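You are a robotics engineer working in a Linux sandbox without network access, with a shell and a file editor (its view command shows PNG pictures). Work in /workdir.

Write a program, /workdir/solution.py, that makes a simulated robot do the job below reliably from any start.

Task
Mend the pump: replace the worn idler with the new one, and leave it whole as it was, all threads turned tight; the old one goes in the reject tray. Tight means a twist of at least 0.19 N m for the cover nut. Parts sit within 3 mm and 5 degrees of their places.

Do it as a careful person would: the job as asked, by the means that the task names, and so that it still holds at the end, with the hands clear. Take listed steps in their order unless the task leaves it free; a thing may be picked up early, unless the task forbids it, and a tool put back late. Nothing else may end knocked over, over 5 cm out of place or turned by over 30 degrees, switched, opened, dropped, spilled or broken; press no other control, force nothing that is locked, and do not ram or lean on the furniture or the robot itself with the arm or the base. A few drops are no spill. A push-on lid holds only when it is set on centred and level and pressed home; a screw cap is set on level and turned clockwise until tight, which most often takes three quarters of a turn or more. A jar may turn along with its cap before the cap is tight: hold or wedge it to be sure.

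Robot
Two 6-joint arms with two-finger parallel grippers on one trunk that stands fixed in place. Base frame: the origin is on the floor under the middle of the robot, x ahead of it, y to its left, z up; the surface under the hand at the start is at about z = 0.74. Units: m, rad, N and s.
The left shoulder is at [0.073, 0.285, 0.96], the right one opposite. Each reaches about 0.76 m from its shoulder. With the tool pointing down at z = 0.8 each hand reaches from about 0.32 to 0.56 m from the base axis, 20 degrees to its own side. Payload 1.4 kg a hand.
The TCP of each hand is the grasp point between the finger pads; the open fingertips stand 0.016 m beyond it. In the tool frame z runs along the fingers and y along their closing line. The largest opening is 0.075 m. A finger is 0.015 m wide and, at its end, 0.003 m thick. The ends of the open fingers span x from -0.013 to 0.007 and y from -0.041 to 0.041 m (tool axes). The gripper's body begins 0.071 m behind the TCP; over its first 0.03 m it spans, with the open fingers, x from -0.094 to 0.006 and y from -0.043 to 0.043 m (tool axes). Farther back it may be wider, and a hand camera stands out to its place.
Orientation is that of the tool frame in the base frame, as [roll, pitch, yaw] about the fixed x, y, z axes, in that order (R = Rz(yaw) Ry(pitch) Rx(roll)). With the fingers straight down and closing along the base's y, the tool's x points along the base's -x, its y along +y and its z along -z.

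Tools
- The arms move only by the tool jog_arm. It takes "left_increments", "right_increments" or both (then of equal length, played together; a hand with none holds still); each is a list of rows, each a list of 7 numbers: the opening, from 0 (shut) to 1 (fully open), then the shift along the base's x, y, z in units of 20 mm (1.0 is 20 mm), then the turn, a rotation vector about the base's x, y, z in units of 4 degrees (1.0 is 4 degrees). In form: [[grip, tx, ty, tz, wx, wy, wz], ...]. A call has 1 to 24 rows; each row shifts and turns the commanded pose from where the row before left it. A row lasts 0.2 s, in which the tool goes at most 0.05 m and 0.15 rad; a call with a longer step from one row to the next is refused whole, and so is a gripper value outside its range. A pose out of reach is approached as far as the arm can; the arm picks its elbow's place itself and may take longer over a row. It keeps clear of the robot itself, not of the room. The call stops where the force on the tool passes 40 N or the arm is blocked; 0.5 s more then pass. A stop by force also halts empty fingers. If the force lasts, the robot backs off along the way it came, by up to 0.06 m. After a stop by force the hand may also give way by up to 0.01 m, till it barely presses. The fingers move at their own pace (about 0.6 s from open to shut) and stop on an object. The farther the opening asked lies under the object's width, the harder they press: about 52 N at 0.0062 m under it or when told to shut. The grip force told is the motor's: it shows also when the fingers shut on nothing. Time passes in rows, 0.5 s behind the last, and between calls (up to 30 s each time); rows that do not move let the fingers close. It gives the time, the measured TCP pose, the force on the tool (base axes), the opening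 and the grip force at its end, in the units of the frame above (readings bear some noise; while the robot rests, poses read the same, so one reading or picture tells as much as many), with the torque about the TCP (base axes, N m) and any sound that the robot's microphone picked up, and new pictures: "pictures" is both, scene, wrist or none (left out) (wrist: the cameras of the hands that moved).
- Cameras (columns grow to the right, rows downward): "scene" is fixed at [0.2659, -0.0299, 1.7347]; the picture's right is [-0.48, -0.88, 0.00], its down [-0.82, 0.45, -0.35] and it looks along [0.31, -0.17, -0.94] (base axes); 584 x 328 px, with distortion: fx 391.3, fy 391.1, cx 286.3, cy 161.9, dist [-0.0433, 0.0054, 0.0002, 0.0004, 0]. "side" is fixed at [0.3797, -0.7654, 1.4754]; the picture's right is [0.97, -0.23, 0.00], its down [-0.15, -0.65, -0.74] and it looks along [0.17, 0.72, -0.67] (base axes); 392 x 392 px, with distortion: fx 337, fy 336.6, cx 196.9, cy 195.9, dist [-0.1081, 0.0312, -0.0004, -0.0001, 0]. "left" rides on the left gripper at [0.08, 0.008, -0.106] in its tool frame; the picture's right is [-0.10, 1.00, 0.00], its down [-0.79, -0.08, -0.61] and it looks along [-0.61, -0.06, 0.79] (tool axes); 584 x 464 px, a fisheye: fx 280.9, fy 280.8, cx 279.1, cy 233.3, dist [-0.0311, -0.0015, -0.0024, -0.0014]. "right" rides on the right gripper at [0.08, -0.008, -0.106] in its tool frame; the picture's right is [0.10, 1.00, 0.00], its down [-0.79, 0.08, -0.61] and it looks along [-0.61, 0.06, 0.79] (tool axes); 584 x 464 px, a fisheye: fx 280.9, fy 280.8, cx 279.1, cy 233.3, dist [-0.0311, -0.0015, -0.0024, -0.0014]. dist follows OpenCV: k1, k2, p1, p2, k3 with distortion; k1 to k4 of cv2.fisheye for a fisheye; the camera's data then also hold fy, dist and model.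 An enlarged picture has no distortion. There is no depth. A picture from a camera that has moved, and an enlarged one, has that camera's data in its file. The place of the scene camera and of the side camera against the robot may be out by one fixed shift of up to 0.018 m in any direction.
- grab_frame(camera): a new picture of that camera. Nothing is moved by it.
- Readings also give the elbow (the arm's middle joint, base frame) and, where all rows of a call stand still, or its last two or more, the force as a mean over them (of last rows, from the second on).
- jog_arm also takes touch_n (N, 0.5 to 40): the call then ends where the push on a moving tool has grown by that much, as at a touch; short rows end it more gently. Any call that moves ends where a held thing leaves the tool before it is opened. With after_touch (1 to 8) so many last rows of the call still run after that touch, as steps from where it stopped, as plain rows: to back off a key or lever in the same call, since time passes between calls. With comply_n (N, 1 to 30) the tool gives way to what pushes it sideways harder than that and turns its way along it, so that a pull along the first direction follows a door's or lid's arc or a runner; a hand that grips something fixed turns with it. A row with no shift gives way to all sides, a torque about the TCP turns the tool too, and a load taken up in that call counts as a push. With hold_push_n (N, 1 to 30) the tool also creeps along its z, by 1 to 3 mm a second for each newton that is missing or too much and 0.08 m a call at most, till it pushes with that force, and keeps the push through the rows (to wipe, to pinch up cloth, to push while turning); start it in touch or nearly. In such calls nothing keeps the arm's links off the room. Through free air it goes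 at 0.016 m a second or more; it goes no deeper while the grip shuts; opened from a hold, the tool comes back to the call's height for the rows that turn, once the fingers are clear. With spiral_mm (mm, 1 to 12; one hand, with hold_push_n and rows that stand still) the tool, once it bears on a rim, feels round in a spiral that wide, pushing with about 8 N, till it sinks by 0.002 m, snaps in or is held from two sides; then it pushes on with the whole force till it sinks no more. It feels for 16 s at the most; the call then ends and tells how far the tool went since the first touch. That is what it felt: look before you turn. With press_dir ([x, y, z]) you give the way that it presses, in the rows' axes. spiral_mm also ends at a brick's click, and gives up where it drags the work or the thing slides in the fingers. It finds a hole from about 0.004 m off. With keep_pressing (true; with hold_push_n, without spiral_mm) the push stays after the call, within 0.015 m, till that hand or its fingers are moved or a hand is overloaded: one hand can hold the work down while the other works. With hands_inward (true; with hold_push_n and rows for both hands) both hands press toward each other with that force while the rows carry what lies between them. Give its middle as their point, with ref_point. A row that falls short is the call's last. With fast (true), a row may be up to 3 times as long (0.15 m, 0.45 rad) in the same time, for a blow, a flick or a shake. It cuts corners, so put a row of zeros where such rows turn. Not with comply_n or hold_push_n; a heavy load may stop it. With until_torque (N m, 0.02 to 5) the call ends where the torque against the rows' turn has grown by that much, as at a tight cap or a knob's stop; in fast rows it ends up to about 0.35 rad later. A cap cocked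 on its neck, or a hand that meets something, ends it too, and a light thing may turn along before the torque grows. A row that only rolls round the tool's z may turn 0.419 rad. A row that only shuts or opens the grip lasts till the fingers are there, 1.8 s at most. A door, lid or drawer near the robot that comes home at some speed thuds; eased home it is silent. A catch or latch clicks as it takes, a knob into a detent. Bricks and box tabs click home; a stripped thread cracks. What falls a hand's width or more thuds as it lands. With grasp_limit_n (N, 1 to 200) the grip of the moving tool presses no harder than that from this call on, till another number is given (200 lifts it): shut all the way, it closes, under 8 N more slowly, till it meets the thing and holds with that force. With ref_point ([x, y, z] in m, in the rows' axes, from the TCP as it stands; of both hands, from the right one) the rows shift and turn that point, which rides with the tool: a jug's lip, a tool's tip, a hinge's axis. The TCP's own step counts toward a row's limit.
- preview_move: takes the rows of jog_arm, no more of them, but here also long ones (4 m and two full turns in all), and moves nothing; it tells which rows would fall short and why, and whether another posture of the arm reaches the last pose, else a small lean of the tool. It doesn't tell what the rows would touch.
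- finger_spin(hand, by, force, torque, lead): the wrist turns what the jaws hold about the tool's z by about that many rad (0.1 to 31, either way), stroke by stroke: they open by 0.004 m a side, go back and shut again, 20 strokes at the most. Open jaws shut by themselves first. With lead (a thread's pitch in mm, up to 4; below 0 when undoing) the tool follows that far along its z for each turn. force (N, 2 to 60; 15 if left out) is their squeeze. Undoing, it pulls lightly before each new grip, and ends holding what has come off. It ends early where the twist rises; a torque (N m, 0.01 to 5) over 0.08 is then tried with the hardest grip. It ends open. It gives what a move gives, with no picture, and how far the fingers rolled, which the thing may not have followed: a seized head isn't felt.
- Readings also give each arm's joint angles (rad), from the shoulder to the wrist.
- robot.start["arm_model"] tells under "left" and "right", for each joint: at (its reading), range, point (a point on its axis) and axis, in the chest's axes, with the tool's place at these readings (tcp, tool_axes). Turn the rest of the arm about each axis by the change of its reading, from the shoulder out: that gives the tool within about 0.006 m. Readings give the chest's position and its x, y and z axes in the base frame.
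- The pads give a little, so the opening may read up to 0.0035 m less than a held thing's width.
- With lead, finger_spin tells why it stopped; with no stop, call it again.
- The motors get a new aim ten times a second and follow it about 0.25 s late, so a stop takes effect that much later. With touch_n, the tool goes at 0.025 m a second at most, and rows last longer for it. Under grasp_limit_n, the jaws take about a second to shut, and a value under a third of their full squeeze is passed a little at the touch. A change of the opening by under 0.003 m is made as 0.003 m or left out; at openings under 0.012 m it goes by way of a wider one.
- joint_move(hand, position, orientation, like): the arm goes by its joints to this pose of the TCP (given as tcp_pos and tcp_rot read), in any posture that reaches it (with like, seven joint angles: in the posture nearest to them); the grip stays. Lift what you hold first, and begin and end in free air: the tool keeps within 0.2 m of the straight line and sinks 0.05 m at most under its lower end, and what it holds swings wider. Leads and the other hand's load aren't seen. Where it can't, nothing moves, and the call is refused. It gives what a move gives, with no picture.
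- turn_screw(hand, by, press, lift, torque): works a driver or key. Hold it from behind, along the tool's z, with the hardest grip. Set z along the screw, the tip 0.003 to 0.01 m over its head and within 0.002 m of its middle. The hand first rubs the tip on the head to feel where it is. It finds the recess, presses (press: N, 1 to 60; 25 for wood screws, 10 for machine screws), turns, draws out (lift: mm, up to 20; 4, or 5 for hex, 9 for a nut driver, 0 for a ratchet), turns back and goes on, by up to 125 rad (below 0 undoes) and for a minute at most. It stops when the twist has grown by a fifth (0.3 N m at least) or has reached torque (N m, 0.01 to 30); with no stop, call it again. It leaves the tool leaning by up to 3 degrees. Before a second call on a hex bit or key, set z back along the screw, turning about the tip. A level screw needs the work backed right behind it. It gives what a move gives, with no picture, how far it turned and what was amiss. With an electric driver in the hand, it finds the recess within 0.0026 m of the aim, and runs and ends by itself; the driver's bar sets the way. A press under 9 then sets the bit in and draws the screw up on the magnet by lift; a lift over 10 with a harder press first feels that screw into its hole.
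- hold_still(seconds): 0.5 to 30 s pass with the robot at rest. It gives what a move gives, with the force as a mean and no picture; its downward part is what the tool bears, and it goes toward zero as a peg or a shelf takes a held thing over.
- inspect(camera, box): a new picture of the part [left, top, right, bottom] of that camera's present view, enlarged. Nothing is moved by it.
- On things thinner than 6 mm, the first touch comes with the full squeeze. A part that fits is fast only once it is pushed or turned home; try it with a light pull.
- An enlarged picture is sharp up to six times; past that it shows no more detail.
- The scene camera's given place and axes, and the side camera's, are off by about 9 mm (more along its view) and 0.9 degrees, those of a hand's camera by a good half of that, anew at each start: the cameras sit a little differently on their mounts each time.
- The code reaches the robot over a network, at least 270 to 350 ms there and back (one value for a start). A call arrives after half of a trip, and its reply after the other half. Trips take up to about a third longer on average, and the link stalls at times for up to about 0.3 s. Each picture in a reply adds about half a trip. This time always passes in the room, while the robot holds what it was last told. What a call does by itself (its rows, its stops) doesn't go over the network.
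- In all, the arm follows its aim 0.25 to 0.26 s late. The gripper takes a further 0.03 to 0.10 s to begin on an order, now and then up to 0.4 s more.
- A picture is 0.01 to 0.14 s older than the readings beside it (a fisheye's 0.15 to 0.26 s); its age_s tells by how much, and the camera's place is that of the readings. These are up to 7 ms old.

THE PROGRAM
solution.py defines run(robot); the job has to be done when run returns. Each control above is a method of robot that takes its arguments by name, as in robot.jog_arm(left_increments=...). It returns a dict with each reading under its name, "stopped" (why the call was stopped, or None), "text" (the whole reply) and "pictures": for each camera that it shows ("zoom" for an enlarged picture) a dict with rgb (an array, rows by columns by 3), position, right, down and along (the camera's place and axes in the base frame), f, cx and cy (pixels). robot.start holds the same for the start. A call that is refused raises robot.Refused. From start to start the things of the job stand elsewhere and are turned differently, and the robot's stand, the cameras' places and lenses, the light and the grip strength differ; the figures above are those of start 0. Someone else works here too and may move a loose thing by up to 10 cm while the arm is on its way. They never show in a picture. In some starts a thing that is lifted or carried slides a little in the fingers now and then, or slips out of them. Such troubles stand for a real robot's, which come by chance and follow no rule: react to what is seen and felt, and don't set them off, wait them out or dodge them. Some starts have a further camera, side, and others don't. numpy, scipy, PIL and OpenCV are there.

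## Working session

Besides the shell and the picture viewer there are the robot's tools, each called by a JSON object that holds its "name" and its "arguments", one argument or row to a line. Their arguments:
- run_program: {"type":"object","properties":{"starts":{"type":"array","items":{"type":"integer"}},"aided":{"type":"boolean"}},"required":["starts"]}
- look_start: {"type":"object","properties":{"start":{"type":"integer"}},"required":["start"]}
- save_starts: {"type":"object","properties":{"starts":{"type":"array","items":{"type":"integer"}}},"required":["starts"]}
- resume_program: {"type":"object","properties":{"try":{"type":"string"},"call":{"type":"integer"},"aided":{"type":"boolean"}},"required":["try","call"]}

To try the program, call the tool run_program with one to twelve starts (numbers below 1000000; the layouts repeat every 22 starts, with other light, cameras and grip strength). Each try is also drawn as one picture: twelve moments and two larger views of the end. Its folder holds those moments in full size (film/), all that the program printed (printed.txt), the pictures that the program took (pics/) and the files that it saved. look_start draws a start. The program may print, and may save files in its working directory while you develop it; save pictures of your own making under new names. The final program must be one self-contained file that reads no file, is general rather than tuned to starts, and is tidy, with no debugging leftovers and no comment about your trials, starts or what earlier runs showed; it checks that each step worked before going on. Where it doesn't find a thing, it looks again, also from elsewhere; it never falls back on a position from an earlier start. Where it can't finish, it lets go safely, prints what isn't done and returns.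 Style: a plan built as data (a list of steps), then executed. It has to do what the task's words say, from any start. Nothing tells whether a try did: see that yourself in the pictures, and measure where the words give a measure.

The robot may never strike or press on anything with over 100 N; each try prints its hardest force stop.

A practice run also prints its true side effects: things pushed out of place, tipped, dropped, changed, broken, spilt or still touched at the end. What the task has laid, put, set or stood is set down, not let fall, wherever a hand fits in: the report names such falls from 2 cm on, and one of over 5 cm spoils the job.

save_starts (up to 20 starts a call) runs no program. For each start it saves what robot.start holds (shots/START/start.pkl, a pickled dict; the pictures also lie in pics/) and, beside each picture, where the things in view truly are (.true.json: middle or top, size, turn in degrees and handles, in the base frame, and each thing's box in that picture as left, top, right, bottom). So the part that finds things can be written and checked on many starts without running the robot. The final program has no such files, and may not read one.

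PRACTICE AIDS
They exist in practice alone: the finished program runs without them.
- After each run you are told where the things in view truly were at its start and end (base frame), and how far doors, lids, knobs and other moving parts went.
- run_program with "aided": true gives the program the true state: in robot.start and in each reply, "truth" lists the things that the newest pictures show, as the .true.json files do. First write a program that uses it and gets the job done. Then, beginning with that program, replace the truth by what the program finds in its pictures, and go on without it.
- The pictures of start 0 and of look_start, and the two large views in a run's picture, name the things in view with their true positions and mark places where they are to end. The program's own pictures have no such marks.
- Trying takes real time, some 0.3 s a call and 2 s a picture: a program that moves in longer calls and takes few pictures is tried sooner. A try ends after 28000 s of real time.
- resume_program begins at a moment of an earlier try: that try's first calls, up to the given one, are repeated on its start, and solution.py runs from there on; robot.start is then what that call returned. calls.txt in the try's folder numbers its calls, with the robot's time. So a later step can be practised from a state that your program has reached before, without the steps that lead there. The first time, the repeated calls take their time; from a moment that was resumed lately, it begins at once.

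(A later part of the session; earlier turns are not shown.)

```bash
cd /workdir && sed -n 420,935p src/e_job.py
```

```text
                                   for cost, grip in part.grips()])
        return best and best[2]

    def choose_goal(self, goals):
        """Of pairs of a cost and a pose, the pose to which the held part is best brought."""
        best = self.easiest(self.held, [(*goal, self.grip) for goal in goals])
        if best is None:
            raise Trouble(f"the {self.held.name} cannot be brought to its place")
        return best[1]

    def free_spots(self, part):
        """Bare places on the bench, the cheaper the more room they leave and the easier they are to reach."""
        clearance = self.bench.clearance(self.bodies(part))
        outline = part.shape.hull()[::3]
        frame, shoulder = self.arm.in_base(HERE), self.arm.chain.points[0]
        spots = []
        for place in self.bench.cells[::3, ::3][clearance[::3, ::3] > 30 * MM]:
            there = apply(frame, place)
            cost = (norm(place) + 2 * norm((place - part.place[:3, 3])[:2])
                    + 15 * max(0, norm((there - shoulder)[:2]) - 0.43) + 30 * max(0, 0.32 - there[0]))
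            for yaw in np.arange(8) * TURN / 8 if part.shape is COVER else [0]:
                spot = pose(rot([0, 0, yaw]), place)
                room = self.bench.lookup(clearance, apply(spot, outline)).min()
                if room > 15 * MM and cost < 2:
                    spots.append((cost + 30 * max(0, 55 * MM - room), spot))
        spots = sorted(spots, key=lambda spot: spot[0])[:80 if part.shape is COVER else 16]
        return [(cost, spot @ at(yaw=yaw)) for cost, spot in spots for yaw in ([0] if part.shape is COVER else YAWS)]

    def stands(self):
        """Poses in which to put the held part on the bench: upright, or else as nearly so as the hand can turn it.

        One that will not stand up is put crosswise to the arm, where the hand can lean farthest both ways."""
        shape, spots = self.held.shape, self.free_spots(self.held)
        along = np.array([abs(np.cos(yaw_of(spot) - self.unrolled(spot))) for _, spot in spots])
        goals = list(spots)
        for cost, attitude in self.grip.attitudes():
            foot = np.r_[apply(attitude, shape.middle)[:2], shape.heights(attitude)[0]]
            costs = cost + 0.1 + 1.5 * along * (tilt_of(attitude) > 25 * DEG)
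            goals += [(more + extra, spot @ pose(place=-foot) @ attitude) for more, (extra, spot) in zip(costs, spots)]
        return goals

    def tray_spots(self):
        """Places in the tray; the far ones are reached by setting the part down on its rim."""
        tray = self.parts["tray"].place
        out = self.heading(tray) - yaw_of(self.arm.in_base(HERE))
        spots = []
        for x, y in (0, 0), (22, 0), (-22, 0), (22, 10), (22, -10), (-22, 10), (-22, -10):
            for tilt in np.array([0, 10, 20, 30]) * DEG:
                place = apply(tray, np.array([x, y, 4 + 21 * np.sin(tilt)]) * MM)
                tipped = pose(rot(tilt * np.array([np.sin(out), -np.cos(out), 0])), place)
                spots += [(np.hypot(x, y) / 100 + 3 * tilt, tipped @ at(yaw=yaw)) for yaw in YAWS]
        return spots

    def stroke(self, nut, leans=(10 * DEG, 15 * DEG, 20 * DEG)):
        """The lean with which the hand can turn a nut farthest, and the two ends of that turn."""
        yaws, choices = self.unrolled(nut.seat) + np.arange(-110, 111, 10) * DEG, []
        for lean in leans:
            fits = [self.strain(nut, nut.seat, nut.grip(yaw, lean)) < 1.5 for yaw in yaws]
            choices += [(min(b - a, 18) - lean / (2 * DEG) - abs(a + b - 22) / 100, lean, yaws[a], yaws[b])
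                        for a in range(len(yaws)) for b in range(a + 4, min(a + 19, len(yaws))) if all(fits[a:b + 1])]
        if not choices:
            raise Trouble(f"there is no way to turn the {nut.name}")
        return max(choices)[1:]

    # ------------------------------------------------------------ moving

    def check(self, stopped=None):
        """Makes sure that a move ran through and that the hand still holds what it held.

        If the part has slipped and the fingers have caught anything else, that is lowered before they open."""
        arm = self.arm
        if self.held and arm.width < self.grip.width - 5 * MM:
            part, self.held = self.held, None
            arm.grip(0)
            if arm.width > 3 * MM:
                arm.go(raised(arm.tool, 20 * MM - arm.tool[2, 3]), pace=0.003, touch_n=10)
            arm.grip(arm.width + 10 * MM)
            part.place, part.dropped = self.carried(), True
            raise Astray(part, "left the fingers")
        if stopped:
            raise Trouble(f"the arm was stopped: {stopped}")

    def travel(self, tool, opening=None):
        """Goes up, across and down to a pose, high enough to clear all that is known. Empty fingers open on the way."""
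        arm = self.arm
        opening = arm.opening if self.held or opening is None else opening
        start, points = arm.tool, closing(max(opening, arm.width), 10 * MM)
        if self.held:
            points = np.vstack([Hand(arm.width).hull(), apply(inv(self.grip.tool), self.held.shape.hull())])
        for height in np.array([50, 62, 75, 90, 110]) * MM:
            up, over = (arm.within_reach(raised(end, max(0, height - apply(end, points)[:, 2].min())))
                        for end in (start, tool))
            path = arm.arc(up, over)
            steps = [moved(a, share * gap(a, b)) for a, b in zip([up] + path, path) for share in np.arange(8) / 8]
            swept = np.vstack([apply(raised(step, -10 * MM), points) for step in steps])
            swept = swept[swept[:, 2] < 0.1]
            low = swept[swept[:, 2] < 75 * MM]
            if not (self.hits(swept, 12 * MM) or self.bench.lookup(self.bench.strange, low).any()):
                break
        self.check(arm.go(up, pace=0.02))
        arm.opening = opening
        self.check(arm.go(*path, raised(tool, min(over[2, 3] - tool[2, 3], 10 * MM)), tool, pace=0.02))

    def steer(self, part, aim, allowed):
        """Brings the tool to the pose that `aim` gives, looking at the part again after each move."""
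        arm = self.arm
        for attempt in range(12):
            step = gap(arm.tool, aim())
            miss = norm(np.r_[step[:2], step[2] / 4, step[3:] * part.shape.high[0] * 0.7])
            if attempt and miss < allowed * (1 + max(0, attempt - 2) / 4):
                return
            if attempt > 3 and norm(step[:3]) > 7 * MM:
                break
            self.check(arm.settle(moved(arm.tool, step * (0.5 if attempt > 1 and miss < 2 * MM else 1))))
            self.locate(part)
        raise Trouble(f"the hand does not come to rest at the {part.name}")

    def shut(self, part, grip):
        """Closes the fingers on a part that is between them."""
        arm = self.arm
        arm.grip(0, grasp_limit_n=SQUEEZE)
        if abs(arm.width - grip.width) > 3 * MM:
            arm.grip(grip.opening)
            raise Astray(part, "is not between the fingers")
        in_hand = inv(arm.tool) @ part.place
        in_hand[1, 3] -= apply(in_hand, grip.centre)[1]
        self.held, self.grip, grip.tool, part.searches = part, grip, inv(in_hand), 0

    def let_go(self, place):
        part, self.held = self.held, None
        part.place = place
        self.arm.grip(self.grip.opening)

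    def leave(self, place):
        """Lets the held part go and lifts the fingers clear of it."""
        part = self.held
        self.let_go(place)
        self.check(self.arm.go(part.clear_of(self.arm.tool), pace=0.006))

    def reach(self, part, grip):
        """Comes down over a part till the fingers are where a grip needs them."""
        arm = self.arm
        if grip is None:
            raise Astray(part, "cannot be gripped as it seems to lie")
        self.travel(raised(part.clear_of(part.place @ grip.tool), 10 * MM), grip.opening)
        self.locate(part)
        self.steer(part, lambda: part.clear_of(part.place @ grip.tool), 3 * MM)
        self.steer(part, lambda: withdrawn(part.place @ grip.tool, 4 * MM), 1.2 * MM)
        self.check(arm.settle(withdrawn(arm.tool, (part.place @ grip.tool)[2, 3] - arm.tool[2, 3])))

    def take(self, part, grip):
        self.reach(part, grip)
        self.shut(part, grip)

    def nudge(self, part):
        """Pushes a part that lies too close to something to be gripped out into the open."""
        arm, clearance, options, steps = self.arm, self.bench.clearance(self.bodies(part)), [], {}
        for ahead in ring(0, 1, 0, 15 * DEG)[:, :3]:
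            path = [moved(part.place, np.r_[ahead * way, 0.0, 0, 0]) for way in np.arange(1, 5) * 10 * MM]
            if all(self.may_lie(part, place) for place in path):
                end = path[-1][:3, 3]
                awkward = 100 * max(0, 30 * MM - self.bench.lookup(clearance, end)) + 20 * max(0, norm(end) - 0.15)
                for cost, push in part.pushes(ahead):
                    options.append((cost + awkward, part.place, push))
                    steps[push] = gap(part.place, path[-1])
        best = self.easiest(part, options)
        self.reach(part, best and best[2])
        arm.go(moved(arm.tool, steps[best[2]]), pace=0.003, touch_n=10)
        self.check(arm.go(part.clear_of(arm.tool), pace=0.006))
        part.place = moved(part.place, steps[best[2]])
        raise Astray(part, "had to be pushed clear")

    def lift(self):
        """Draws the held part straight up, clear of the pump if it sits in it."""
        part, arm = self.held, self.arm
        top = raised(arm.tool, part.entry + 8 * MM - self.carried()[2, 3] if part.seated else 15 * MM)
        for force in 20, 30:
            stopped = arm.go(top, pace=0.004, touch_n=force)
            self.check()
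            if not stopped:
                part.seated = False
                return
        raise Trouble(f"the {part.name} does not come off")

    def fetch(self, part, goals):
        """Takes up a part so that it can be brought to one of `goals`; one that lies badly is first stood elsewhere."""
        grip = self.grip_for(part, goals) if tilt_of(part.place) < DEG else None
        if grip is None:
            self.park(part)
            grip = self.grip_for(part, goals)
        self.take(part, grip)
        self.lift()

    def set_down(self, goal):
        """Lowers the held part till it bears, lets go and looks where it stays."""
        part, arm = self.held, self.arm
        self.travel(raised(goal, 12 * MM) @ self.grip.tool)
        for _ in range(6):
            before = arm.tool[2, 3]
            touched = arm.go(raised(arm.tool, -20 * MM), pace=0.002, touch_n=6)
            self.check()
            if touched and (before - arm.tool[2, 3] < 3 * MM or self.carried()[2, 3] < goal[2, 3]):
                break
        else:
            raise Trouble(f"the {part.name} finds nothing to stand on")
        place = self.carried()
        if tilt_of(place) < 35 * DEG:
            place = pose(rot([0, 0, yaw_of(place)]), [*place[:2, 3], part.shape.heights(place)[0]])
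        part.dropped = False
        self.leave(place)
        if not self.examine(part, place):
            raise Astray(part, "does not stay where it was put")

    def insert(self, goal):
        """Lines the held part up over its seat and lowers it to `goal`; it pushes harder only while it is in line."""
        part, arm = self.held, self.arm

        def over(height):
            return raised(goal, height - goal[2, 3]) @ self.grip.tool

        self.travel(over(part.entry + 15 * MM))
        self.see()
        for _ in range(4):
            self.steer(part, lambda: over(part.entry + 5 * MM), 0.6 * MM)
            for push in (7, 12) if part.shape is NUT else (7, 12, 18, 26):
                arm.go(raised(arm.tool, goal[2, 3] - 6 * MM - self.carried()[2, 3]), pace=0.003, touch_n=push)
                self.check()
                self.see()
                miss = gap(goal, self.carried())
                in_line = norm(miss[:2]) < 1.5 * MM
                if miss[2] < 1.5 * MM and (in_line or part.shape is not NUT):
                    part.seated = True
                    return
                if not in_line:
                    break
            self.check(arm.go(raised(arm.tool, part.entry + 8 * MM - self.carried()[2, 3]), pace=0.004))
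            self.see()
        raise Trouble(f"the {part.name} does not go onto its seat")

    # ------------------------------------------------------------ turning nuts

    def on_stud(self):
        """The pose of the held nut, put in line with its stud."""
        return raised(self.held.seat, self.carried()[2, 3] - self.held.seat[2, 3])

    def turn(self, nut, lean, start, end, rate=0.14, **options):
        """Swings the hand round a nut's stud from one yaw to another; a gripped nut is led along its thread."""
        lead = PITCH / TURN if self.held else 0
        yaws = np.linspace(start, end, int(abs(end - start) / (0.96 * rate)) + 2)
        stopped = self.arm.trace([raised(nut.seat, lead * (yaw - start)) @ nut.grip(yaw, lean).tool for yaw in yaws],
                                 rate, **options)
        self.check()
        return stopped

    def regrip(self, nut, lean, start, end):
        """Lets a nut go, swings the hand back and takes the nut again. Returns its height over its seat."""
        arm, grip = self.arm, nut.grip(end, lean)
        self.let_go(self.on_stud())
        self.check(self.turn(nut, lean, start, end))
        for _ in range(4):
            height = self.gauge(nut)
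            step = gap(arm.tool, nut.place @ grip.tool)
            if norm(step[:3]) > 1.2 * MM:
                self.check(arm.go(moved(arm.tool, 0.7 * step), pace=0.003))
            if norm(step[:3]) < 3 * MM:
                break
        self.shut(nut, grip)
        return height

    def twist(self):
        """The torque with which a held nut resists being turned down."""
        self.arm.play(rows_for(STILL, 0, 1) * 3)
        return self.arm.reply["right_moment"][2]

    def draw_tight(self, nut, lean):
        """Turns a snug nut on by small steps. Returns the greatest twist that it took."""
        greatest = 0
        for yaw in yaw_of(self.arm.tool) - 0.04 * np.arange(8):
            self.check(self.turn(nut, lean, yaw, yaw - 0.04))
            greatest = max(greatest, self.twist())
            if greatest > AIMED_TWIST:
                break
        return greatest

    def comes_off(self):
        """Pulls lightly at the held nut; tells whether it left its stud."""
        for _ in range(2):
            self.arm.go(raised(self.arm.tool, 12 * MM), pace=0.003, touch_n=9)
            self.check()
            self.see()
            clear = self.carried()[2, 3] - self.held.seat[2, 3] - THREAD
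            if not 0.6 * MM < clear < 3 * MM:
                break
        self.held.seated = clear < 1.5 * MM
        return not self.held.seated

    # ------------------------------------------------------------ the steps of the plan

    def make_room(self):
        """Takes the left hand out of the right one's way."""
        step = np.r_[0, 0.33 - self.arm.reply["left_tcp_pos"][1], 0, 0, 0, 0]
        if step[1] > 0:
            self.arm.note(self.robot.jog_arm(left_increments=rows_for(step, FULL_OPENING, 0.025)))
            self.check(self.arm.reply["stopped"])

    def find_pump(self):
        arm, calibrated = self.arm, False
        bodies = [(part.shape, part.place) for part in self.landmarks()]
        for heading in HEADINGS:
            self.check(arm.go(*arm.arc(arm.tool, arm.vantage(heading))))
            calibrated = calibrated or arm.calibrate()
            if not calibrated:
                continue
            ahead = at(*arm.tool[:2, 3] / MM)
            guesses = search(arm.look_round(), bodies, inv(arm.camera) @ ahead, 0.3, 3 * MM, np.arange(72) * 5 * DEG, 3)
            for guess in guesses:
                frame = inv(arm.camera) @ ahead @ guess
                view = arm.look(apply(frame, 1.2 * BASE.points))
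                hand = placed([(Hand(arm.width), HERE)], inv(arm.mount))
                match = best_of(self.seek(view, bodies, hand, frame @ at(yaw=yaw)) for yaw in (0, np.pi))
                if match.support > 0.7 and match.count > 200:
                    seen = arm.in_base(arm.camera @ match.frame)
                    arm.first_guess = pose(rot([0, 0, yaw_of(seen)]), [*seen[:2, 3], BENCH_Z])
                    arm.sighted(inv(arm.mount @ match.frame))
                    return
        raise Hopeless("the pump is nowhere to be seen")

    def survey(self):
        """Maps the bench and finds the new idler and the tray on it."""
        wanted = [self.parts["tray"], self.parts["new idler"]]
        for count, heading in enumerate(HEADINGS):
            if count < 3 or wanted:
                view = self.overlook(self.arm.vantage(heading))
                wanted = [part for part in wanted if not self.spot(part, view)]
        for part in wanted:
            part.place = HERE
            self.find(part)

    def park(self, part):
        """Stands a part on a free place of the bench. One that has fallen over is turned up further each time."""
        for _ in range(6):
            if self.held is not part:
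                grip = self.any_grip(part)
                if grip is None and not part.seated:
                    self.nudge(part)
                self.take(part, grip)
                self.lift()
            self.set_down(self.choose_goal(self.stands()))
            if tilt_of(part.place) < DEG:
                return
        raise Trouble(f"the {part.name} does not stand up")

    def unscrew(self, nut):
        """Turns a nut off its stud and stands it on the bench."""
        if nut.seated:
            lean, first, last = self.stroke(nut)
            self.take(nut, nut.grip(first, lean))
            height = self.on_stud()[2, 3] - nut.seat[2, 3]
            for _ in range(45):
                self.check(self.turn(nut, lean, first, last))
                if height > 4 * MM and self.comes_off():
                    break
                height = self.regrip(nut, lean, last, first)
            else:
                raise Hopeless(f"the {nut.name} does not come off its stud")
        self.park(nut)

    def discard(self, part):
        """Stands a part in the reject tray."""
        tray = self.parts["tray"]

        def in_tray():
            return (abs(apply(inv(tray.place) @ part.place, part.shape.middle)[:2]) < TRAY.high[:2] - 8 * MM).all()

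        if part.dropped or not in_tray():
            part.dropped = False
            self.fetch(part, self.tray_spots())
            self.travel(self.arm.within_reach(raised(self.choose_goal(self.tray_spots()), 40 * MM) @ self.grip.tool))
            self.locate(tray)
            self.set_down(self.choose_goal(self.tray_spots()))
        if not in_tray():
            raise Trouble(f"the {part.name} is not in the tray")

    def read_drive(self):
        """Finds how the driving gear is turned, by its dark key and its teeth; idler and pulley go in to match."""
        drive, arm = self.parts["driving gear"], self.arm
        for side in self.unrolled(drive.seat) + np.array([55, -25, -100]) * DEG:
            self.travel(arm.within_reach(at(-AXLE_X, 0, 130, side) @ pointing_down(10 * DEG)))
            view = self.see()
            frames = [inv(arm.camera) @ drive.seat @ at(yaw=side + yaw * DEG) for yaw in range(-60, 61)]
            shades = [view.colours(apply(frame, KEY)).mean() for frame in frames]
            if min(shades) < 0.65 * np.median(shades):
                break
        else:
            raise Trouble("the key on the shaft is nowhere to be seen")
        teeth_seen = refine(view, [(DRIVE, HERE)], self.in_the_way(drive), frames[np.argmin(shades)],
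                            drive.slack(0.3, 0.3, 0.1, 5))
        yaw = yaw_of(arm.camera @ teeth_seen.frame)
        drive.place = drive.seat @ at(yaw=yaw)
        self.parts["pulley"].seat = at(-AXLE_X, 0, PULLEY_Z, yaw)
        self.parts["new idler"].seat = at(AXLE_X, 0, FLOOR_Z, TOOTH / 2 - yaw)

    def fit(self, part):
        """Puts a part on its seat in the pump."""
        goals = [(0, part.seat @ at(yaw=yaw)) for yaw in part.turns()]
        self.fetch(part, goals)
        goal = self.choose_goal(goals)
        self.insert(goal)
        self.leave(goal)
        if self.gauge(part) > 1.5 * MM:
            raise Trouble(f"the {part.name} is not down on its seat")

    def start_on_stud(self, nut):
        """Sets a nut on its stud and turns it till the thread holds it."""
        if nut.seated:
            return
        top = raised(nut.seat, THREAD)
        self.fetch(nut, [(0, top @ at(yaw=yaw)) for yaw in YAWS])
        for _ in range(4):
            lean, first, last = self.stroke(nut, [np.pi - tilt_of(self.grip.tool)])
            self.insert(top @ at(yaw=last - yaw_of(self.grip.tool)))
            self.check(self.arm.go(raised(self.arm.tool, -2 * MM)))
            self.check(self.turn(nut, lean, last, first))
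            if not self.comes_off():
                self.leave(self.on_stud())
                self.gauge(nut)
                return
        raise Trouble(f"the {nut.name} does not take its thread")

    def tighten(self, nut):
        """Turns a nut down till it is snug on the cover, and then on by small steps till it is tight."""
        self.start_on_stud(nut)
        lean, first, last = self.stroke(nut)
        self.take(nut, nut.grip(last, lean))
        height = self.on_stud()[2, 3] - nut.seat[2, 3]
        for _ in range(45):
            close = height < 1.3 * MM
            end, rate = (max(first + 0.3, last - 1.1), 0.05) if close else (first, 0.14)
            self.turn(nut, lean, last, end, rate, until_torque=SNUG)
            if close and (self.arm.reply["stopped"] or self.twist() > SNUG) and self.draw_tight(nut, lean) > TIGHT:
                self.leave(nut.seat)
                self.gauge(nut)
                return
            height = self.regrip(nut, lean, last + wrap(yaw_of(self.arm.tool) - last + 2) - 2, last)
        raise Hopeless(f"the {nut.name} does not get tight")

    def stand_clear(self):
        self.travel(self.arm.vantage(HEADINGS[0]), FULL_OPENING)

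    # ------------------------------------------------------------ carrying the plan out

    def free_hand(self):
        """Leaves what the hand holds on the pump if it sits there, and otherwise on the bench."""
        if self.held and self.held.seated:
            self.leave(self.on_stud() if self.held.shape is NUT else self.carried())
        elif self.held:
            with suppress(Trouble):
                self.see_held()
            self.park(self.held)

    def carry_out(self, action, *names):
        """Does one step. After a setback it looks for what has gone astray, frees the hand and begins the step anew."""
        for _ in range(16):
            try:
                for part in self.parts.values():
                    if part.lost:
                        self.find(part)
                self.free_hand()
                return action(self, *(self.parts[name] for name in names))
            except (Trouble, self.robot.Refused) as trouble:
                print(f"Setback: {trouble}.")
                if isinstance(trouble, Astray):
                    trouble.part.lost, trouble.part.seated = True, False
        raise Hopeless("the step keeps failing")

    def give_up(self):
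        """Puts down what the hand holds and takes the hand away."""
        for action in self.free_hand, self.stand_clear:
            with suppress(Trouble, self.robot.Refused):
                action()


PLAN = [
    (Job.make_room,),
    (Job.find_pump,),
    (Job.survey,),
    (Job.park, "pulley"),
    (Job.unscrew, "first nut"),
    (Job.unscrew, "second nut"),
    (Job.park, "cover"),
    (Job.discard, "worn idler"),
    (Job.read_drive,),
    (Job.fit, "new idler"),
    (Job.read_drive,),
    (Job.fit, "cover"),
    (Job.start_on_stud, "first nut"),
    (Job.start_on_stud, "second nut"),
    (Job.tighten, "first nut"),
    (Job.tighten, "second nut"),
    (Job.read_drive,),
    (Job.fit, "pulley"),
    (Job.stand_clear,),
]


def run(robot):
    job = Job(robot)
    for index, step in enumerate(PLAN):
        try:
            job.carry_out(*step)
        except Hopeless as reason:
            job.give_up()
            left = (" ".join([action.__name__.replace("_", " "), *names]) for action, *names in PLAN[index:])
            print(f"Stopped, as {reason}. Not done: {', '.join(left)}.")
            return
    print("The pump is mended.")
```

```bash
cd /workdir && cat src/d_arm.py
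```

```text
# ---------------------------------------------------------------- the working arm

BENCH_Z = 0.74
JOINTS = [0, 1, 3, 4, 5, 6]
FULL_OPENING = 0.075
WIND_UP = np.array([0.011, -0.022, -0.028, 0.05, 0.025, 0.025])
ROW_SHIFT, ROW_TURN = 0.02, 4 * DEG
STILL = np.zeros(6)
HAND_SIDES, STAND_X = np.array([(40, 0, -160), (-60, 0, -20)]) * MM, np.array([0.212, 0.226])


def read_pose(reply, side):
    return pose(Rotation.from_euler("xyz", reply[side + "_tcp_rot"]).as_matrix(), reply[side + "_tcp_pos"])


def pointing_down(lean):
    """The tool with its fingers down and its camera toward x, the wrist leaning toward the camera's side."""
    return pose(rot([np.pi, 0, 0]) @ rot([0, -lean, 0]))


def rows_for(step, opening, pace, turn=0.14):
    """Rows of jog_arm that make a step at up to `pace` metres and `turn` radians a row."""
    n = max(1, int(np.ceil(max(norm(step[:3]) / pace, norm(step[3:]) / turn))))
    grip = float(np.clip(opening / FULL_OPENING, 0, 1))
    return [[grip, *map(float, step[:3] / n / ROW_SHIFT), *map(float, step[3:] / n / ROW_TURN)]] * n


class Chain:
    """The right arm's kinematics in the base frame."""

    def __init__(self, start):
        model = start["arm_model"]["right"]
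        chest = pose(np.array(start["chest axes"]).T, start["chest position"])
        self.zero, self.limits = np.array(model["at"])[JOINTS], np.array(model["range"])[JOINTS]
        self.points = apply(chest, np.array(model["point"])[JOINTS])
        axes = np.array(model["axis"])[JOINTS] @ chest[:3, :3].T
        self.axes = axes / norm(axes, axis=1, keepdims=True)
        self.tool = chest @ pose(Rotation.from_matrix(np.array(model["tool_axes"]).T).as_matrix(), model["tcp"])

    def forward(self, angles):
        """The tool's pose and its Jacobian."""
        frame, points, axes = HERE, [], []
        for point, axis, angle in zip(self.points, self.axes, angles - self.zero):
            points.append(apply(frame, point))
            axes.append(frame[:3, :3] @ axis)
            turn = rot(axis * angle)
            frame = frame @ pose(turn, point - turn @ point)
        frame = frame @ self.tool
        return frame, np.vstack([np.cross(axes, frame[:3, 3] - np.array(points)).T, np.array(axes).T])

    def heading(self, point):
        """The direction from the shoulder to a point."""
        return np.arctan2(point[1] - self.points[0, 1], point[0] - self.points[0, 0])

    def roll(self, tool):
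        """About how far the wrist is rolled at a pose."""
        return wrap(np.pi + self.heading(tool[:3, 3]) - yaw_of(tool))

    def inverse(self, target):
        """The joint angles that put the tool at a pose, or None."""
        angles = np.array([self.heading(target[:3, 3]), 0.7, 1.3, 1.1, 1.57, self.roll(target)])
        for _ in range(14):
            frame, jacobian = self.forward(angles)
            error = gap(frame, target)
            if norm(error) < 2e-5:
                return angles
            step = np.linalg.solve(jacobian.T @ jacobian + 1e-6 * np.eye(6), jacobian.T @ error)
            angles = angles + step * min(1, 0.6 / norm(step))
        return None


class Arm:
    """The right arm, moved in the pump's frame.

    Its joints are not quite where they are read and its camera is not quite where it is said to be. Each sighting
    of the pump improves an estimate of these errors, and what is left over corrects the moves that follow."""

    SPREAD = np.r_[np.array([0.5, 0.7, 0.7, 3, 3, 3]) * DEG, 0.05, 0.05, 0.02, 0.3]

    def __init__(self, robot):
        self.robot, self.chain = robot, Chain(robot.start)
        self.lens = View(robot.start["pictures"]["right"])
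        self.opening = FULL_OPENING
        self.errors, self.first_guess = np.zeros(10), raised(HERE, BENCH_Z)
        self.sightings, self.leftover = [], HERE
        self.note(robot.start)
        self.mount = self.told_mount = inv(self.read) @ self.lens.camera

    def note(self, reply):
        self.reply, self.read = reply, read_pose(reply, "right")
        self.angles = np.array(reply["right_joint angles"])[JOINTS]
        self.width = reply["right_gripper_width"]

    def pump(self, errors=None):
        """The pump's pose in the base frame."""
        errors = self.errors if errors is None else errors
        return moved(self.first_guess, np.r_[errors[6:9], 0, 0, errors[9]])

    def model(self, read, angles, errors):
        bent = self.chain.forward(angles + errors[:6])[0] @ inv(self.chain.forward(angles)[0])
        return inv(self.pump(errors)) @ bent @ read

    @property
    def tool(self):
        """The tool's true pose in the pump's frame."""
        return self.leftover @ self.model(self.read, self.angles, self.errors)

    @property
    def camera(self):
        return self.tool @ self.mount

    def sighted(self, tool):
        """Takes in the tool's pose as a picture of the pump shows it."""
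        self.sightings = [s for s in self.sightings if abs(s[1] - self.angles).max() > 0.15][-9:]
        self.sightings.append((self.read, self.angles, tool))
        noise = np.repeat([1 * MM, 0.25 * DEG], 3)

        def misfit(errors):
            return np.concatenate([gap(self.model(read, angles, errors), seen) / noise
                                   for read, angles, seen in self.sightings] + [errors / self.SPREAD])

        now = misfit(self.errors)
        jacobian = np.stack([(misfit(self.errors + 1e-5 * e) - now) / 1e-5 for e in np.eye(10)], 1)
        self.errors = self.errors - np.linalg.lstsq(jacobian, now, rcond=None)[0]
        self.leftover = tool @ inv(self.model(self.read, self.angles, self.errors))

    def in_base(self, tool):
        return self.pump() @ inv(self.leftover) @ tool

    def room(self, tool):
        """How far, in radians, the joints stay from their ends at a pose, and the hand from the robot's stand."""
        target = self.in_base(tool)
        angles = self.chain.inverse(target)
        if angles is None:
            return -1.0
        angles, (low, high) = angles - self.errors[:6], self.chain.limits.T
        stand = (apply(target, HAND_SIDES)[:, 0] - STAND_X).min()
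        return min((angles - low).min(), (high - angles).min(), angles[2] - 0.45, 3 * stand)

    def within_reach(self, tool):
        """A pose, drawn toward the shoulder as far as the arm needs to take it."""
        inward = apply(inv(self.in_base(HERE)), self.chain.points[0]) - tool[:3, 3]
        step = np.r_[inward[:2] / norm(inward[:2]), 0, 0, 0, 0] * 5 * MM
        for _ in range(12 if norm(inward[:2]) > 0.4 else 0):
            if self.room(tool) < 0.01:
                tool = moved(tool, step)
        return tool

    def joints_for(self, tool):
        """The joint readings at which the tool truly has a pose."""
        angles = self.chain.inverse(self.in_base(tool))
        if angles is None:
            raise Trouble("a pose is out of reach")
        return angles - self.errors[:6]

    def vantage(self, heading):
        """A pose from which the camera overlooks the bench in a direction from the shoulder."""
        place = np.r_[self.chain.points[0, :2] + 0.35 * np.array([np.cos(heading), np.sin(heading)]), BENCH_Z + 0.2]
        return inv(self.in_base(HERE)) @ pose(rot([0, 0, heading + np.pi]), place) @ pointing_down(-3 * DEG)

    def rows(self, path, pace, turn=0.14):
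        """The rows that lead through a list of joint angles."""
        poses = [self.chain.forward(angles)[0] for angles in path]
        return [row for a, b in zip(poses, poses[1:]) for row in rows_for(gap(a, b), self.opening, pace, turn)]

    def play(self, rows, **options):
        """Runs rows; tells why they were stopped, if they were."""
        for first in range(0, len(rows), 24):
            self.note(self.robot.jog_arm(right_increments=rows[first:first + 24], **options))
            if self.reply["stopped"]:
                break
        return self.reply["stopped"]

    def go(self, *tools, pace=0.025, **options):
        """Moves through some poses. If the tool is held back on the way, the arm stops pushing."""
        stopped = self.play(self.rows([self.angles, *map(self.joints_for, tools)], pace), **options)
        if not stopped and norm(gap(self.tool, tools[-1])[:3]) > 16 * MM:
            self.trace([tools[-1], self.tool])
            return "something is in its way"
        return stopped

    def trace(self, tools, turn=0.14, **options):
        """Moves as from the first of these poses to the last, however far the tool stands off the first."""
        return self.play(self.rows([self.joints_for(tool) for tool in tools], 0.01, turn), **options)

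    def arc(self, start, end):
        """Poses that lead from one to another by way of the joints, at an even change of height."""
        first, last = self.joints_for(start), self.joints_for(end)
        path, frame = [], inv(self.in_base(HERE))
        for share in np.linspace(0, 1, int(abs(last - first).max() / 0.2) + 2)[1:]:
            tool = frame @ self.chain.forward(first + share * (last - first) + self.errors[:6])[0]
            path.append(raised(tool, start[2, 3] + share * (end[2, 3] - start[2, 3]) - tool[2, 3]))
        return path

    def settle(self, tool):
        """Comes down on a pose, each joint from the same side, so that their lag and play are always the same."""
        goal, rest = self.joints_for(tool), rows_for(STILL, self.opening, 1)
        wound, near = goal + WIND_UP, goal + WIND_UP / 4
        return self.play(self.rows([self.angles, wound], 0.015) + rest + self.rows([wound, near], 0.004)
                         + self.rows([near, goal], 0.001) + rest)

    def grip(self, opening, **options):
        self.opening = opening
        self.play(rows_for(STILL, opening, 1), **options)

    def can_see(self, point):
        """Whether a point is near the camera and well within its picture."""
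        point = apply(inv(self.camera), point)
        return norm(point) < 0.46 and point[2] > 0.62 * norm(point) and self.lens.shows(self.lens.pixels(point))

    def look(self, points, needed=None):
        """An enlarged picture of some points, given in the camera's frame; it leaves out none of those `needed`."""
        points = points if needed is None else np.vstack([points, needed])
        pixels = self.lens.pixels(points)
        low, high = pixels.min(0), pixels.max(0)
        least = 55 * MM * self.lens.focal[0] / norm(points.mean(0))
        half = min(max((high - low).max() / 2 + 8, least), 170)
        middle = (low + high) / 2
        if needed is not None:
            pixels = self.lens.pixels(needed)
            middle = np.clip(middle, pixels.max(0) - half + 8, pixels.min(0) + half - 8)
        middle = np.clip(middle, half, self.lens.size - half)
        box = [int(v) for v in (*(middle - half), *(middle + half))]
        return self.taken(self.robot.inspect(camera="right", box=box)["pictures"]["zoom"])

    def look_round(self):
        return self.taken(self.robot.grab_frame(camera="right")["pictures"]["right"])

    def taken(self, picture):
        """A picture as a view. Its camera's place is steadier than the tool's reading, and stands in for it."""
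        view = View(picture)
        self.told_mount = moved(self.told_mount, 0.1 * gap(self.told_mount, inv(self.read) @ view.camera))
        self.read = view.camera @ inv(self.told_mount)
        return view

    def calibrate(self):
        """Finds the camera's place on the hand from the outline of the open fingers; tells whether it did."""
        hand = Hand(self.width)
        body, frame = [(hand, HERE)], inv(self.told_mount)
        view = self.look(apply(frame, hand.points))
        sight = frame[:3, 3] / norm(frame[:3, 3])
        frames = [pose(frame[:3, :3], frame[:3, 3] + sight * d * MM) for d in range(-18, 19, 3)]
        start = pose(frame[:3, :3], sweep(view, body, [], frames, 50)[0][:3, 3])
        match = refine(view, body, [], start, [0.01] * 3 + [0.1 * DEG] * 3, reaches=(6, 4, 3, 2, 1.5, 1.2))
        if match.support > 0.75:
            self.mount = inv(match.frame)
        return match.support > 0.75
```

```bash
cd /workdir && cat src/c_vision.py; cat dev/ed.py; cat dev/off.py; cat dev/drops.py
```

```text
# ---------------------------------------------------------------- seeing

RAY_STEPS = np.r_[0.7, 1.3, 2, 3, np.arange(4.5, 100, 2), np.arange(100, 330, 4)] * MM


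def grid(span, cell, height=0.0):
    """A square of points round the origin: rows run along y, columns along x."""
    x, y = np.meshgrid(*[np.arange(-span, span + 1) * cell] * 2)
    return np.stack([x, y, np.full_like(x, height)], -1)


class View:
    """A picture with its lens. `camera` is the camera's pose as the robot gives it."""

    def __init__(self, picture):
        self.rgb = np.asarray(picture["rgb"])
        self.focal = np.array([picture["f"], picture.get("fy", picture["f"])])
        self.centre = np.array([picture["cx"], picture["cy"]])
        self.fisheye = picture["dist"] if picture.get("model") == "fisheye" else None
        axes = np.c_[picture["right"], picture["down"], picture["along"]]
        self.camera = pose(Rotation.from_matrix(axes).as_matrix(), picture["position"])
        self.size = np.array(self.rgb.shape[1::-1])
        self.blurred = {}

    def pixels(self, points):
        """Where points, given in the camera's frame, show."""
        if self.fisheye is None:
            return points[..., :2] / np.maximum(points[..., 2:], 1e-3) * self.focal + self.centre
        r = np.maximum(norm(points[..., :2], axis=-1, keepdims=True), 1e-9)
        t = np.minimum(np.arctan2(r, points[..., 2:]), 1.5)
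        bent = t * (1 + sum(k * t ** (2 * i + 2) for i, k in enumerate(self.fisheye)))
        return points[..., :2] / r * bent * self.focal + self.centre

    def shows(self, pixels, spare=0):
        """Which pixels lie within the picture, or no more than `spare` outside it."""
        return ((pixels > 3 - spare) & (pixels < self.size - 4 + spare)).all(-1)

    def smooth(self, sigma):
        if sigma not in self.blurred:
            self.blurred[sigma] = cv2.GaussianBlur(16 * np.sqrt(self.rgb.astype(np.float32) + 10), (0, 0), sigma)
        return self.blurred[sigma]

    def sample(self, pixels, sigma):
        pixels = pixels.astype(np.float32)
        return cv2.remap(self.smooth(sigma), pixels[..., 0], pixels[..., 1], cv2.INTER_CUBIC,
                         borderMode=cv2.BORDER_REPLICATE)

    def brass(self):
        """The same view, dimmed but for what is of brass."""
        red, green, blue = np.moveaxis(self.smooth(1.0), 2, 0)
        mask = ((green ** 2 > 1.24 * red * blue) & (red > green)).astype(np.uint8)
        for operation, size in (cv2.MORPH_OPEN, 3), (cv2.MORPH_CLOSE, 5):
            mask = cv2.morphologyEx(mask, operation, np.ones((size, size)))
        view = copy(self)
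        view.rgb, view.blurred = 0.2 * self.rgb + 150 * mask[..., None] + 40, {}
        return view

    def colours(self, points):
        columns, rows = np.clip(self.pixels(points), 0, self.size - 1).astype(int).T
        return self.rgb[rows, columns] + 10.0

    def from_above(self, frame, span, cell, height=0.0):
        """The picture of a level grid over the origin of `frame`."""
        pixels = self.pixels(apply(frame, grid(span, cell, height)))
        return self.sample(pixels, max(0.5, round(0.4 * cell * self.focal[0] / norm(frame[:3, 3]), 1)))

    def project(self, frame, points, directions):
        """Pixels and unit normals of edge points."""
        pixels = self.pixels(apply(frame, points))
        along = self.pixels(apply(frame, points + 0.1 * MM * directions)) - pixels
        along /= np.maximum(norm(along, axis=1, keepdims=True), 1e-9)
        return pixels, np.c_[along[:, 1], -along[:, 0]]

    def nearest_edges(self, pixels, normals, reach, sigma):
        """For each pixel, the distance along its normal to the likeliest edge, and that edge's contrast."""
        steps = np.arange(-2.5 * reach - 2, 2.5 * reach + 2.01, 0.5)
        profile = self.sample(pixels[:, None] + normals[:, None] * steps[:, None], sigma)
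        slope, steps = norm(profile[:, 2:] - profile[:, :-2], axis=2), steps[2:-2]
        before, here, after = slope[:, :-2], slope[:, 1:-1], slope[:, 2:]
        merit = ((here > before) & (here >= after)) * np.sqrt(here) * np.exp(-0.5 * (steps / reach) ** 2)
        best = np.arange(len(pixels)), merit.argmax(1)
        bend = np.minimum(before[best] - 2 * here[best] + after[best], -1e-6)
        offsets = steps[best[1]] + np.clip(0.25 * (before[best] - after[best]) / bend, -0.5, 0.5)
        return offsets, np.where(merit[best] > 0, here[best], 0)


class Match:
    """The pose of a thing in the camera's frame, with the share and the number of its edge points that were seen."""

    def __init__(self, frame, support=0.0, count=0):
        self.frame, self.support, self.count = frame, support, count


def placed(bodies, frame):
    """Bodies are pairs of a shape and its pose; this gives them in another frame."""
    return [(shape, frame @ place) for shape, place in bodies]


def edges_of(bodies, eye):
    """The edge points of bodies and their directions."""
    outlines = [(shape.outline(apply(inv(place), eye)), place) for shape, place in bodies]
    return (np.vstack([apply(place, points) for (points, _), place in outlines]),
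            np.vstack([directions @ place[:3, :3].T for (_, directions), place in outlines]))


def unhidden(points, eye, bodies):
    """Which points can be seen from `eye` past some bodies."""
    distance = norm(eye - points, axis=1)[:, None]
    share = np.minimum(RAY_STEPS, distance - 50 * MM) / distance
    rays = (points[:, None] + share[..., None] * (eye - points)[:, None]).reshape(-1, 3)
    hidden = np.zeros(len(rays), bool)
    for shape, place in bodies:
        hidden |= shape.holds(apply(inv(place), rays), -0.25 * MM)
    return ~hidden.reshape(len(points), len(RAY_STEPS)).any(1)


def in_sight(view, bodies, others, spare=0):
    """The edges of `bodies` that neither they nor `others` hide. All are in the camera's frame."""
    eye = np.zeros(3)
    points, directions = edges_of(bodies, eye)
    shown = view.shows(view.pixels(points), spare)
    shown[shown] = unhidden(points[shown], eye, [body for body in bodies if type(body[0]) is not Hand] + others)
    return points[shown], directions[shown]


def edge_field(image):
    """Per pixel, the direction of the edge there as a doubled angle, with a length that nears one on clear edges."""
    gx, gy = (cv2.Sobel(image, -1, *order) / 8 for order in ((1, 0), (0, 1)))
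    xx, yy, xy = (gx * gx).sum(2), (gy * gy).sum(2), (gx * gy).sum(2)
    return np.stack([xx - yy, 2 * xy], -1) / (np.sqrt(xx + yy)[..., None] + 2.5) ** 2


def stencil(cells, normals, size):
    """The edge field that points with these normals would leave in a picture of that size."""
    out, (x, y) = np.zeros((size[1], size[0], 2), np.float32), normals.T[:2]
    np.add.at(out, (cells[:, 1], cells[:, 0]), np.c_[x * x - y * y, 2 * x * y])
    return out


def evenly(normals):
    """Weights that give edges of each direction about the same say."""
    ways = (np.arctan2(normals[:, 1], normals[:, 0]) % np.pi * 6 / np.pi).astype(int) % 6
    weights = 1 / (np.bincount(ways)[ways] + len(ways) / 30)
    return weights / weights.mean()


def search(view, bodies, frame, reach, cell, yaws, keep=1, allowed=None):
    """The likeliest poses of a group of bodies that stands level within `reach` of the origin of `frame`.

    `frame` is in the camera's frame. The poses are given in `frame`, at places that `allowed` does not rule out."""
    zenith = np.array([0, 0, 2.0])
    points, directions = edges_of(bodies, zenith)
    shown = unhidden(points, zenith, bodies)
    points, normals = points[shown], np.cross(directions[shown], [0, 0, 1])
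    size, span = int(norm(points[:, :2], axis=1).max() / cell) + 2, int(reach / cell)
    levels = np.round(points[:, 2] / (3 * cell))
    fields = {level: edge_field(view.from_above(frame, size + span, cell, points[levels == level, 2].mean()))
              for level in set(levels)}
    scores = []
    for yaw in yaws:
        turn = rot([0, 0, yaw]).T
        cells, turned = np.round((points @ turn)[:, :2] / cell).astype(int) + size, normals @ turn
        scores.append(sum(cv2.matchTemplate(field, stencil(cells[levels == level], turned[levels == level],
                                                           [2 * size + 1] * 2), cv2.TM_CCORR)
                          for level, field in fields.items()) / len(points))
    best, which, found = np.max(scores, 0), np.argmax(scores, 0), []
    if allowed:
        best[~allowed(grid(span, cell))] = -1
    while len(found) < keep and best.max() > -1:
        row, column = np.unravel_index(best.argmax(), best.shape)
        found.append(at((column - span) * cell / MM, (row - span) * cell / MM, 0, yaws[which[row, column]]))
        cv2.circle(best, (int(column), int(row)), size, -1, -1)
    return found


def sweep(view, bodies, others, frames, reach, cell=2, places=1, each=1, sharpen=False):
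    """Slides each of the poses `frames` over the picture by up to `reach` pixels.

    Returns those that fit best: `each` of them for each of so many `places`. With `sharpen`, grain and long straight
    edges count for less."""
    span = int(reach / cell) + 1
    field = cv2.resize(edge_field(view.smooth(max(2, cell / 2.5))), None, fx=1 / cell, fy=1 / cell,
                       interpolation=cv2.INTER_AREA)
    field = cv2.GaussianBlur(field, (0, 0), 0.6) - sharpen * cv2.GaussianBlur(field, (0, 0), 3)
    field = np.pad(field, [(2 * span + 2,) * 2] * 2 + [(0, 0)])
    scores, middles, size = np.zeros((len(frames), 2 * span + 1, 2 * span + 1), np.float32), {}, 1
    for index, frame in enumerate(frames):
        points, directions = in_sight(view, placed(bodies, frame), others, reach)
        if len(points) >= 20:
            pixels, normals = view.project(HERE, points, directions)
            normals *= np.sqrt(evenly(normals))[:, None] if sharpen else 1
            cells = np.floor((pixels + 0.5) / cell).astype(int) + span + 2
            low, high = cells.min(0), cells.max(0) + 1
            scores[index] = cv2.matchTemplate(field[low[1]:high[1] + 2 * span, low[0]:high[0] + 2 * span],
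                                              stencil(cells - low, normals, high - low), cv2.TM_CCORR)
            scores[index] /= len(points) ** 0.85
            middles[index], size = points.mean(0), (high - low).min() // 4
    found = []
    for _ in range(places):
        row, column = np.unravel_index(scores.max(0).argmax(), scores.shape[1:])
        top, left = max(row - size, 0), max(column - size, 0)
        near = scores[:, top:row + size + 1, left:column + size + 1]
        for index in np.argsort(-near.max((1, 2)))[:each]:
            if index in middles and near[index].max() > 0:
                down, right = np.unravel_index(near[index].argmax(), near.shape[1:])
                shift = (np.array([left + right, top + down]) - span) * cell / view.focal
                found.append(slid(frames[index], middles[index], shift))
        near[:] = 0
    return found or frames[:1]


def slid(frame, middle, shift):
    """The pose in which a body round `middle` looks as in `frame`, but shifted in the picture's plane."""
    aim = middle + np.r_[shift, 0] * middle[2]
    aim *= (norm(aim) / norm(middle)) ** 0.5
    turn = swing(middle, aim)
    return pose(turn, aim - turn @ middle) @ frame


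def refine(view, bodies, others, frame, slack, prior=None, reaches=(5, 3, 2, 1.5, 1.2)):
    """Pulls a group of bodies onto the edges of the picture.

    `frame` is the group's pose in the camera's frame, and `slack` tells how far it may lie from `prior`: three
    shifts and three turns, in the group's own axes."""
    prior = frame if prior is None else prior
    stiffness = np.diag(0.5 / np.asarray(slack, float) ** 2)
    for stage, reach in enumerate(reaches):
        if stage % 2 == 0:
            points, directions = in_sight(view, placed(bodies, frame), others)
            points, directions = apply(inv(frame), points), directions @ frame[:3, :3]
        if len(points) < 20:
            return Match(frame)
        for _ in range(2):
            pixels, normals = view.project(frame, points, directions)
            offsets, contrast = view.nearest_edges(pixels, normals, reach, 1.6 if reach > 2 else 1.0)
            jacobian = np.stack([((view.pixels(apply(frame @ moved(HERE, 1e-5 * e), points)) - pixels)
                                  * normals).sum(1) / 1e-5 for e in np.eye(6)], 1)
            drift, step = gap(inv(frame) @ prior, HERE), np.zeros(6)
            for _ in range(4):
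                weight = contrast / (contrast + 8) / (1 + ((offsets - jacobian @ step) / (0.4 * reach)) ** 2)
                step = np.linalg.solve(jacobian.T @ (jacobian * weight[:, None]) + stiffness,
                                       jacobian.T @ (weight * offsets) - stiffness @ drift)
            frame = frame @ moved(HERE, step)
    found = (abs(offsets - jacobian @ step) < 1) & (contrast > 3)
    return Match(frame, found.mean(), found.sum())


def follow(view, bodies, others, guess, slack, reach):
    """Finds a group of bodies near a guessed pose, or up to `reach` pixels from it."""
    starts = guess, *sweep(view, bodies, others, [guess], reach)
    return best_of(refine(view, bodies, others, start, slack, guess) for start in starts)


def rummage(view, shape, others, frames, reach, slack):
    """The ways in which a shape fits a picture, of many possible poses and up to `reach` pixels from them."""
    cell = max(2, round(view.focal[0] * shape.high[0] / norm(frames[0][:3, 3]) / 13))
    body, reaches = [(shape, HERE)], (2.5 * cell, 1.7 * cell, cell, max(3, cell / 2), 2, 1.5, 1.2)
    return [refine(view, body, others, start, slack, reaches=reaches)
            for start in sweep(view, body, [], frames, reach, cell, 6, 10, sharpen=True)]


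def likeness(view, shape, others, frame):
    """The share of a shape's edges that show where they should and run as they should.

    Edges of each direction have about the same say, and hidden ones count as missing."""
    points, directions = in_sight(view, [(shape, frame)], [], np.inf)
    pixels, normals = view.project(HERE, points, directions)
    allowed = max(1, 0.3 * MM * view.focal[0] / frame[2, 3])
    offsets, across = view.nearest_edges(pixels, normals, max(1.2, allowed), 1.0)
    ends = view.sample(pixels + normals * offsets[:, None] + [[[1, -1]], [[-1, 1]]] * normals[:, ::-1] / 2, 1.0)
    found = (abs(offsets) < allowed) & (across > 3) & (norm(ends[0] - ends[1], axis=1) < across / 2)
    found &= view.shows(pixels) & unhidden(points, np.zeros(3), others)
    return np.average(found, weights=evenly(normals))


def glints(view, camera, height):
    """The places on a level where something brass shows that is no longer than two nuts."""
    span, cell = 200, 2 * MM
    red, green, blue = np.moveaxis(view.from_above(inv(camera), span, cell, height), 2, 0)
    yellow = green ** 2 / (red * blue)
    brass = ((yellow > 1.14 * np.median(yellow)) & (red > green)).astype(np.uint8)
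    _, labels, boxes, _ = cv2.connectedComponentsWithStats(cv2.medianBlur(brass, 3))
    density = cv2.GaussianBlur(np.float32((labels > 0) & (boxes[labels, 2:4].max(-1) * cell < 85 * MM)), (0, 0), 3)
    return grid(span, cell, height)[(density > 0.15) & (density == cv2.dilate(density, np.ones((7, 7))))]


def best_of(matches):
    return max(matches, key=lambda match: match.count * match.support, default=Match(HERE))


def grown(mask, cells):
    return cv2.dilate(mask.astype(np.uint8), cv2.getStructuringElement(cv2.MORPH_ELLIPSE, (2 * cells + 1,) * 2)) > 0


class Bench:
    """A map of where the bench was last seen bare, and where something unknown stood on it."""

    CELL, SPAN = 5 * MM, 80

    def __init__(self):
        self.cells = grid(self.SPAN, self.CELL)
        self.bare = np.zeros(self.cells.shape[:2], bool)
        self.strange = self.bare.copy()

    def update(self, view, camera, known):
        points = apply(inv(camera), self.cells.reshape(-1, 3))
        pixels = view.pixels(points)
        shown = view.shows(pixels) & (norm(pixels - view.centre, axis=1) < 270)
        shown &= norm(points, axis=1) < 2 * camera[2, 3]
        shown[shown] = unhidden(points[shown], np.zeros(3), known)
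        shown = ~grown(~shown.reshape(self.bare.shape), 1)
        colour = view.from_above(inv(camera), self.SPAN, self.CELL)
        light = colour.sum(2)
        hue = colour / light[..., None]
        odd = ((norm(hue - np.median(hue[shown], 0), axis=2) > 0.022)
               | (abs(np.log(light / np.median(light[shown]))) > 0.3))
        self.bare[shown], self.strange[shown] = ~odd[shown], odd[shown]

    def lookup(self, layer, points):
        index = np.clip(np.round(points[..., :2] / self.CELL).astype(int) + self.SPAN, 0, 2 * self.SPAN)
        return layer[index[..., 1], index[..., 0]]

    def clearance(self, bodies):
        """For each cell, the distance to the nearest one that is not bare or that one of these bodies stands on."""
        free = self.bare.copy()
        for shape, place in bodies:
            free &= ~shape.holds(apply(inv(place), self.cells.reshape(-1, 3) + [0, 0, place[2, 3] + MM]),
                                 self.CELL).reshape(free.shape)
        return cv2.distanceTransform(free.astype(np.uint8), cv2.DIST_L2, 5) * self.CELL


class Ed:
    def __init__(s,f): s.f='/workdir/src/'+f; s.s=open(s.f).read()
    def __enter__(s): return s
    def __call__(s,a,b):
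        assert s.s.count(a)==1,(s.s.count(a),a); s.s=s.s.replace(a,b)
    def method(s,name,text):
        import re
        m=re.search(r'^(    @staticmethod\n)?    def '+name+r'\(.*?(?=^    def |^    @|^    # ----|^\S|\Z)',s.s,re.S|re.M); assert m,name
        tail=m.group(0)[len(m.group(0).rstrip('\n')):]
        s.s=s.s[:m.start()]+(text.strip('\n')+tail if text else '')+s.s[m.end():]
    def __exit__(s,t,*a):
        if t is None: open(s.f,'w').write(s.s)
import sys,pickle,time; sys.path.insert(0,'/workdir/dev')
exec(open('/workdir/dev/core.py').read())
exec(open('/workdir/dev/harness.py').read())
class Stub:
    start=None; n=0; t=0; pics={}; log=[]
    class Refused(Exception): pass
def offline(path):
    r=Stub(); job,index=load_state(r,'/workdir/runs/'+path); return job
import random,re
START=int(re.search(r'start(\d+)',os.getcwd()).group(1)) if 'start' in os.getcwd() else 0
RNG=random.Random(START); JOB=[None]
DROPS={s:RNG.randint(3,32) for s in range(19) if RNG.random()<DROP_P.get(s,0)} if START>=DROP_FROM else {}
_init=Job.__init__
def __init(job,robot): _init(job,robot); JOB[0]=job
Job.__init__=__init
def jog_arm(s,**k):
    f=Log.__getattr__(s,'jog_arm'); job=JOB[0]; rows=k.get('right_increments')
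    if job.held and INDEX[0] in DROPS and rows and not (job.held.shape is NUT and job.held.seated):
        n=DROPS[INDEX[0]]
        if n<len(rows):
            del DROPS[INDEX[0]]; w=min(1,(job.arm.width+0.004)/0.075)
            f(**{**k,'right_increments':rows[:n]+[[w,*r[1:]] for r in rows[n:n+3]]})
            r=f(right_increments=[[0]*7]); job.arm.note(r); say('NOTE dropped',job.held.name,fmt(job.carried())); r['stopped']='the held thing left the tool'; return r
        DROPS[INDEX[0]]-=len(rows)
    return f(**k)
Log.jog_arm=jog_arm
```

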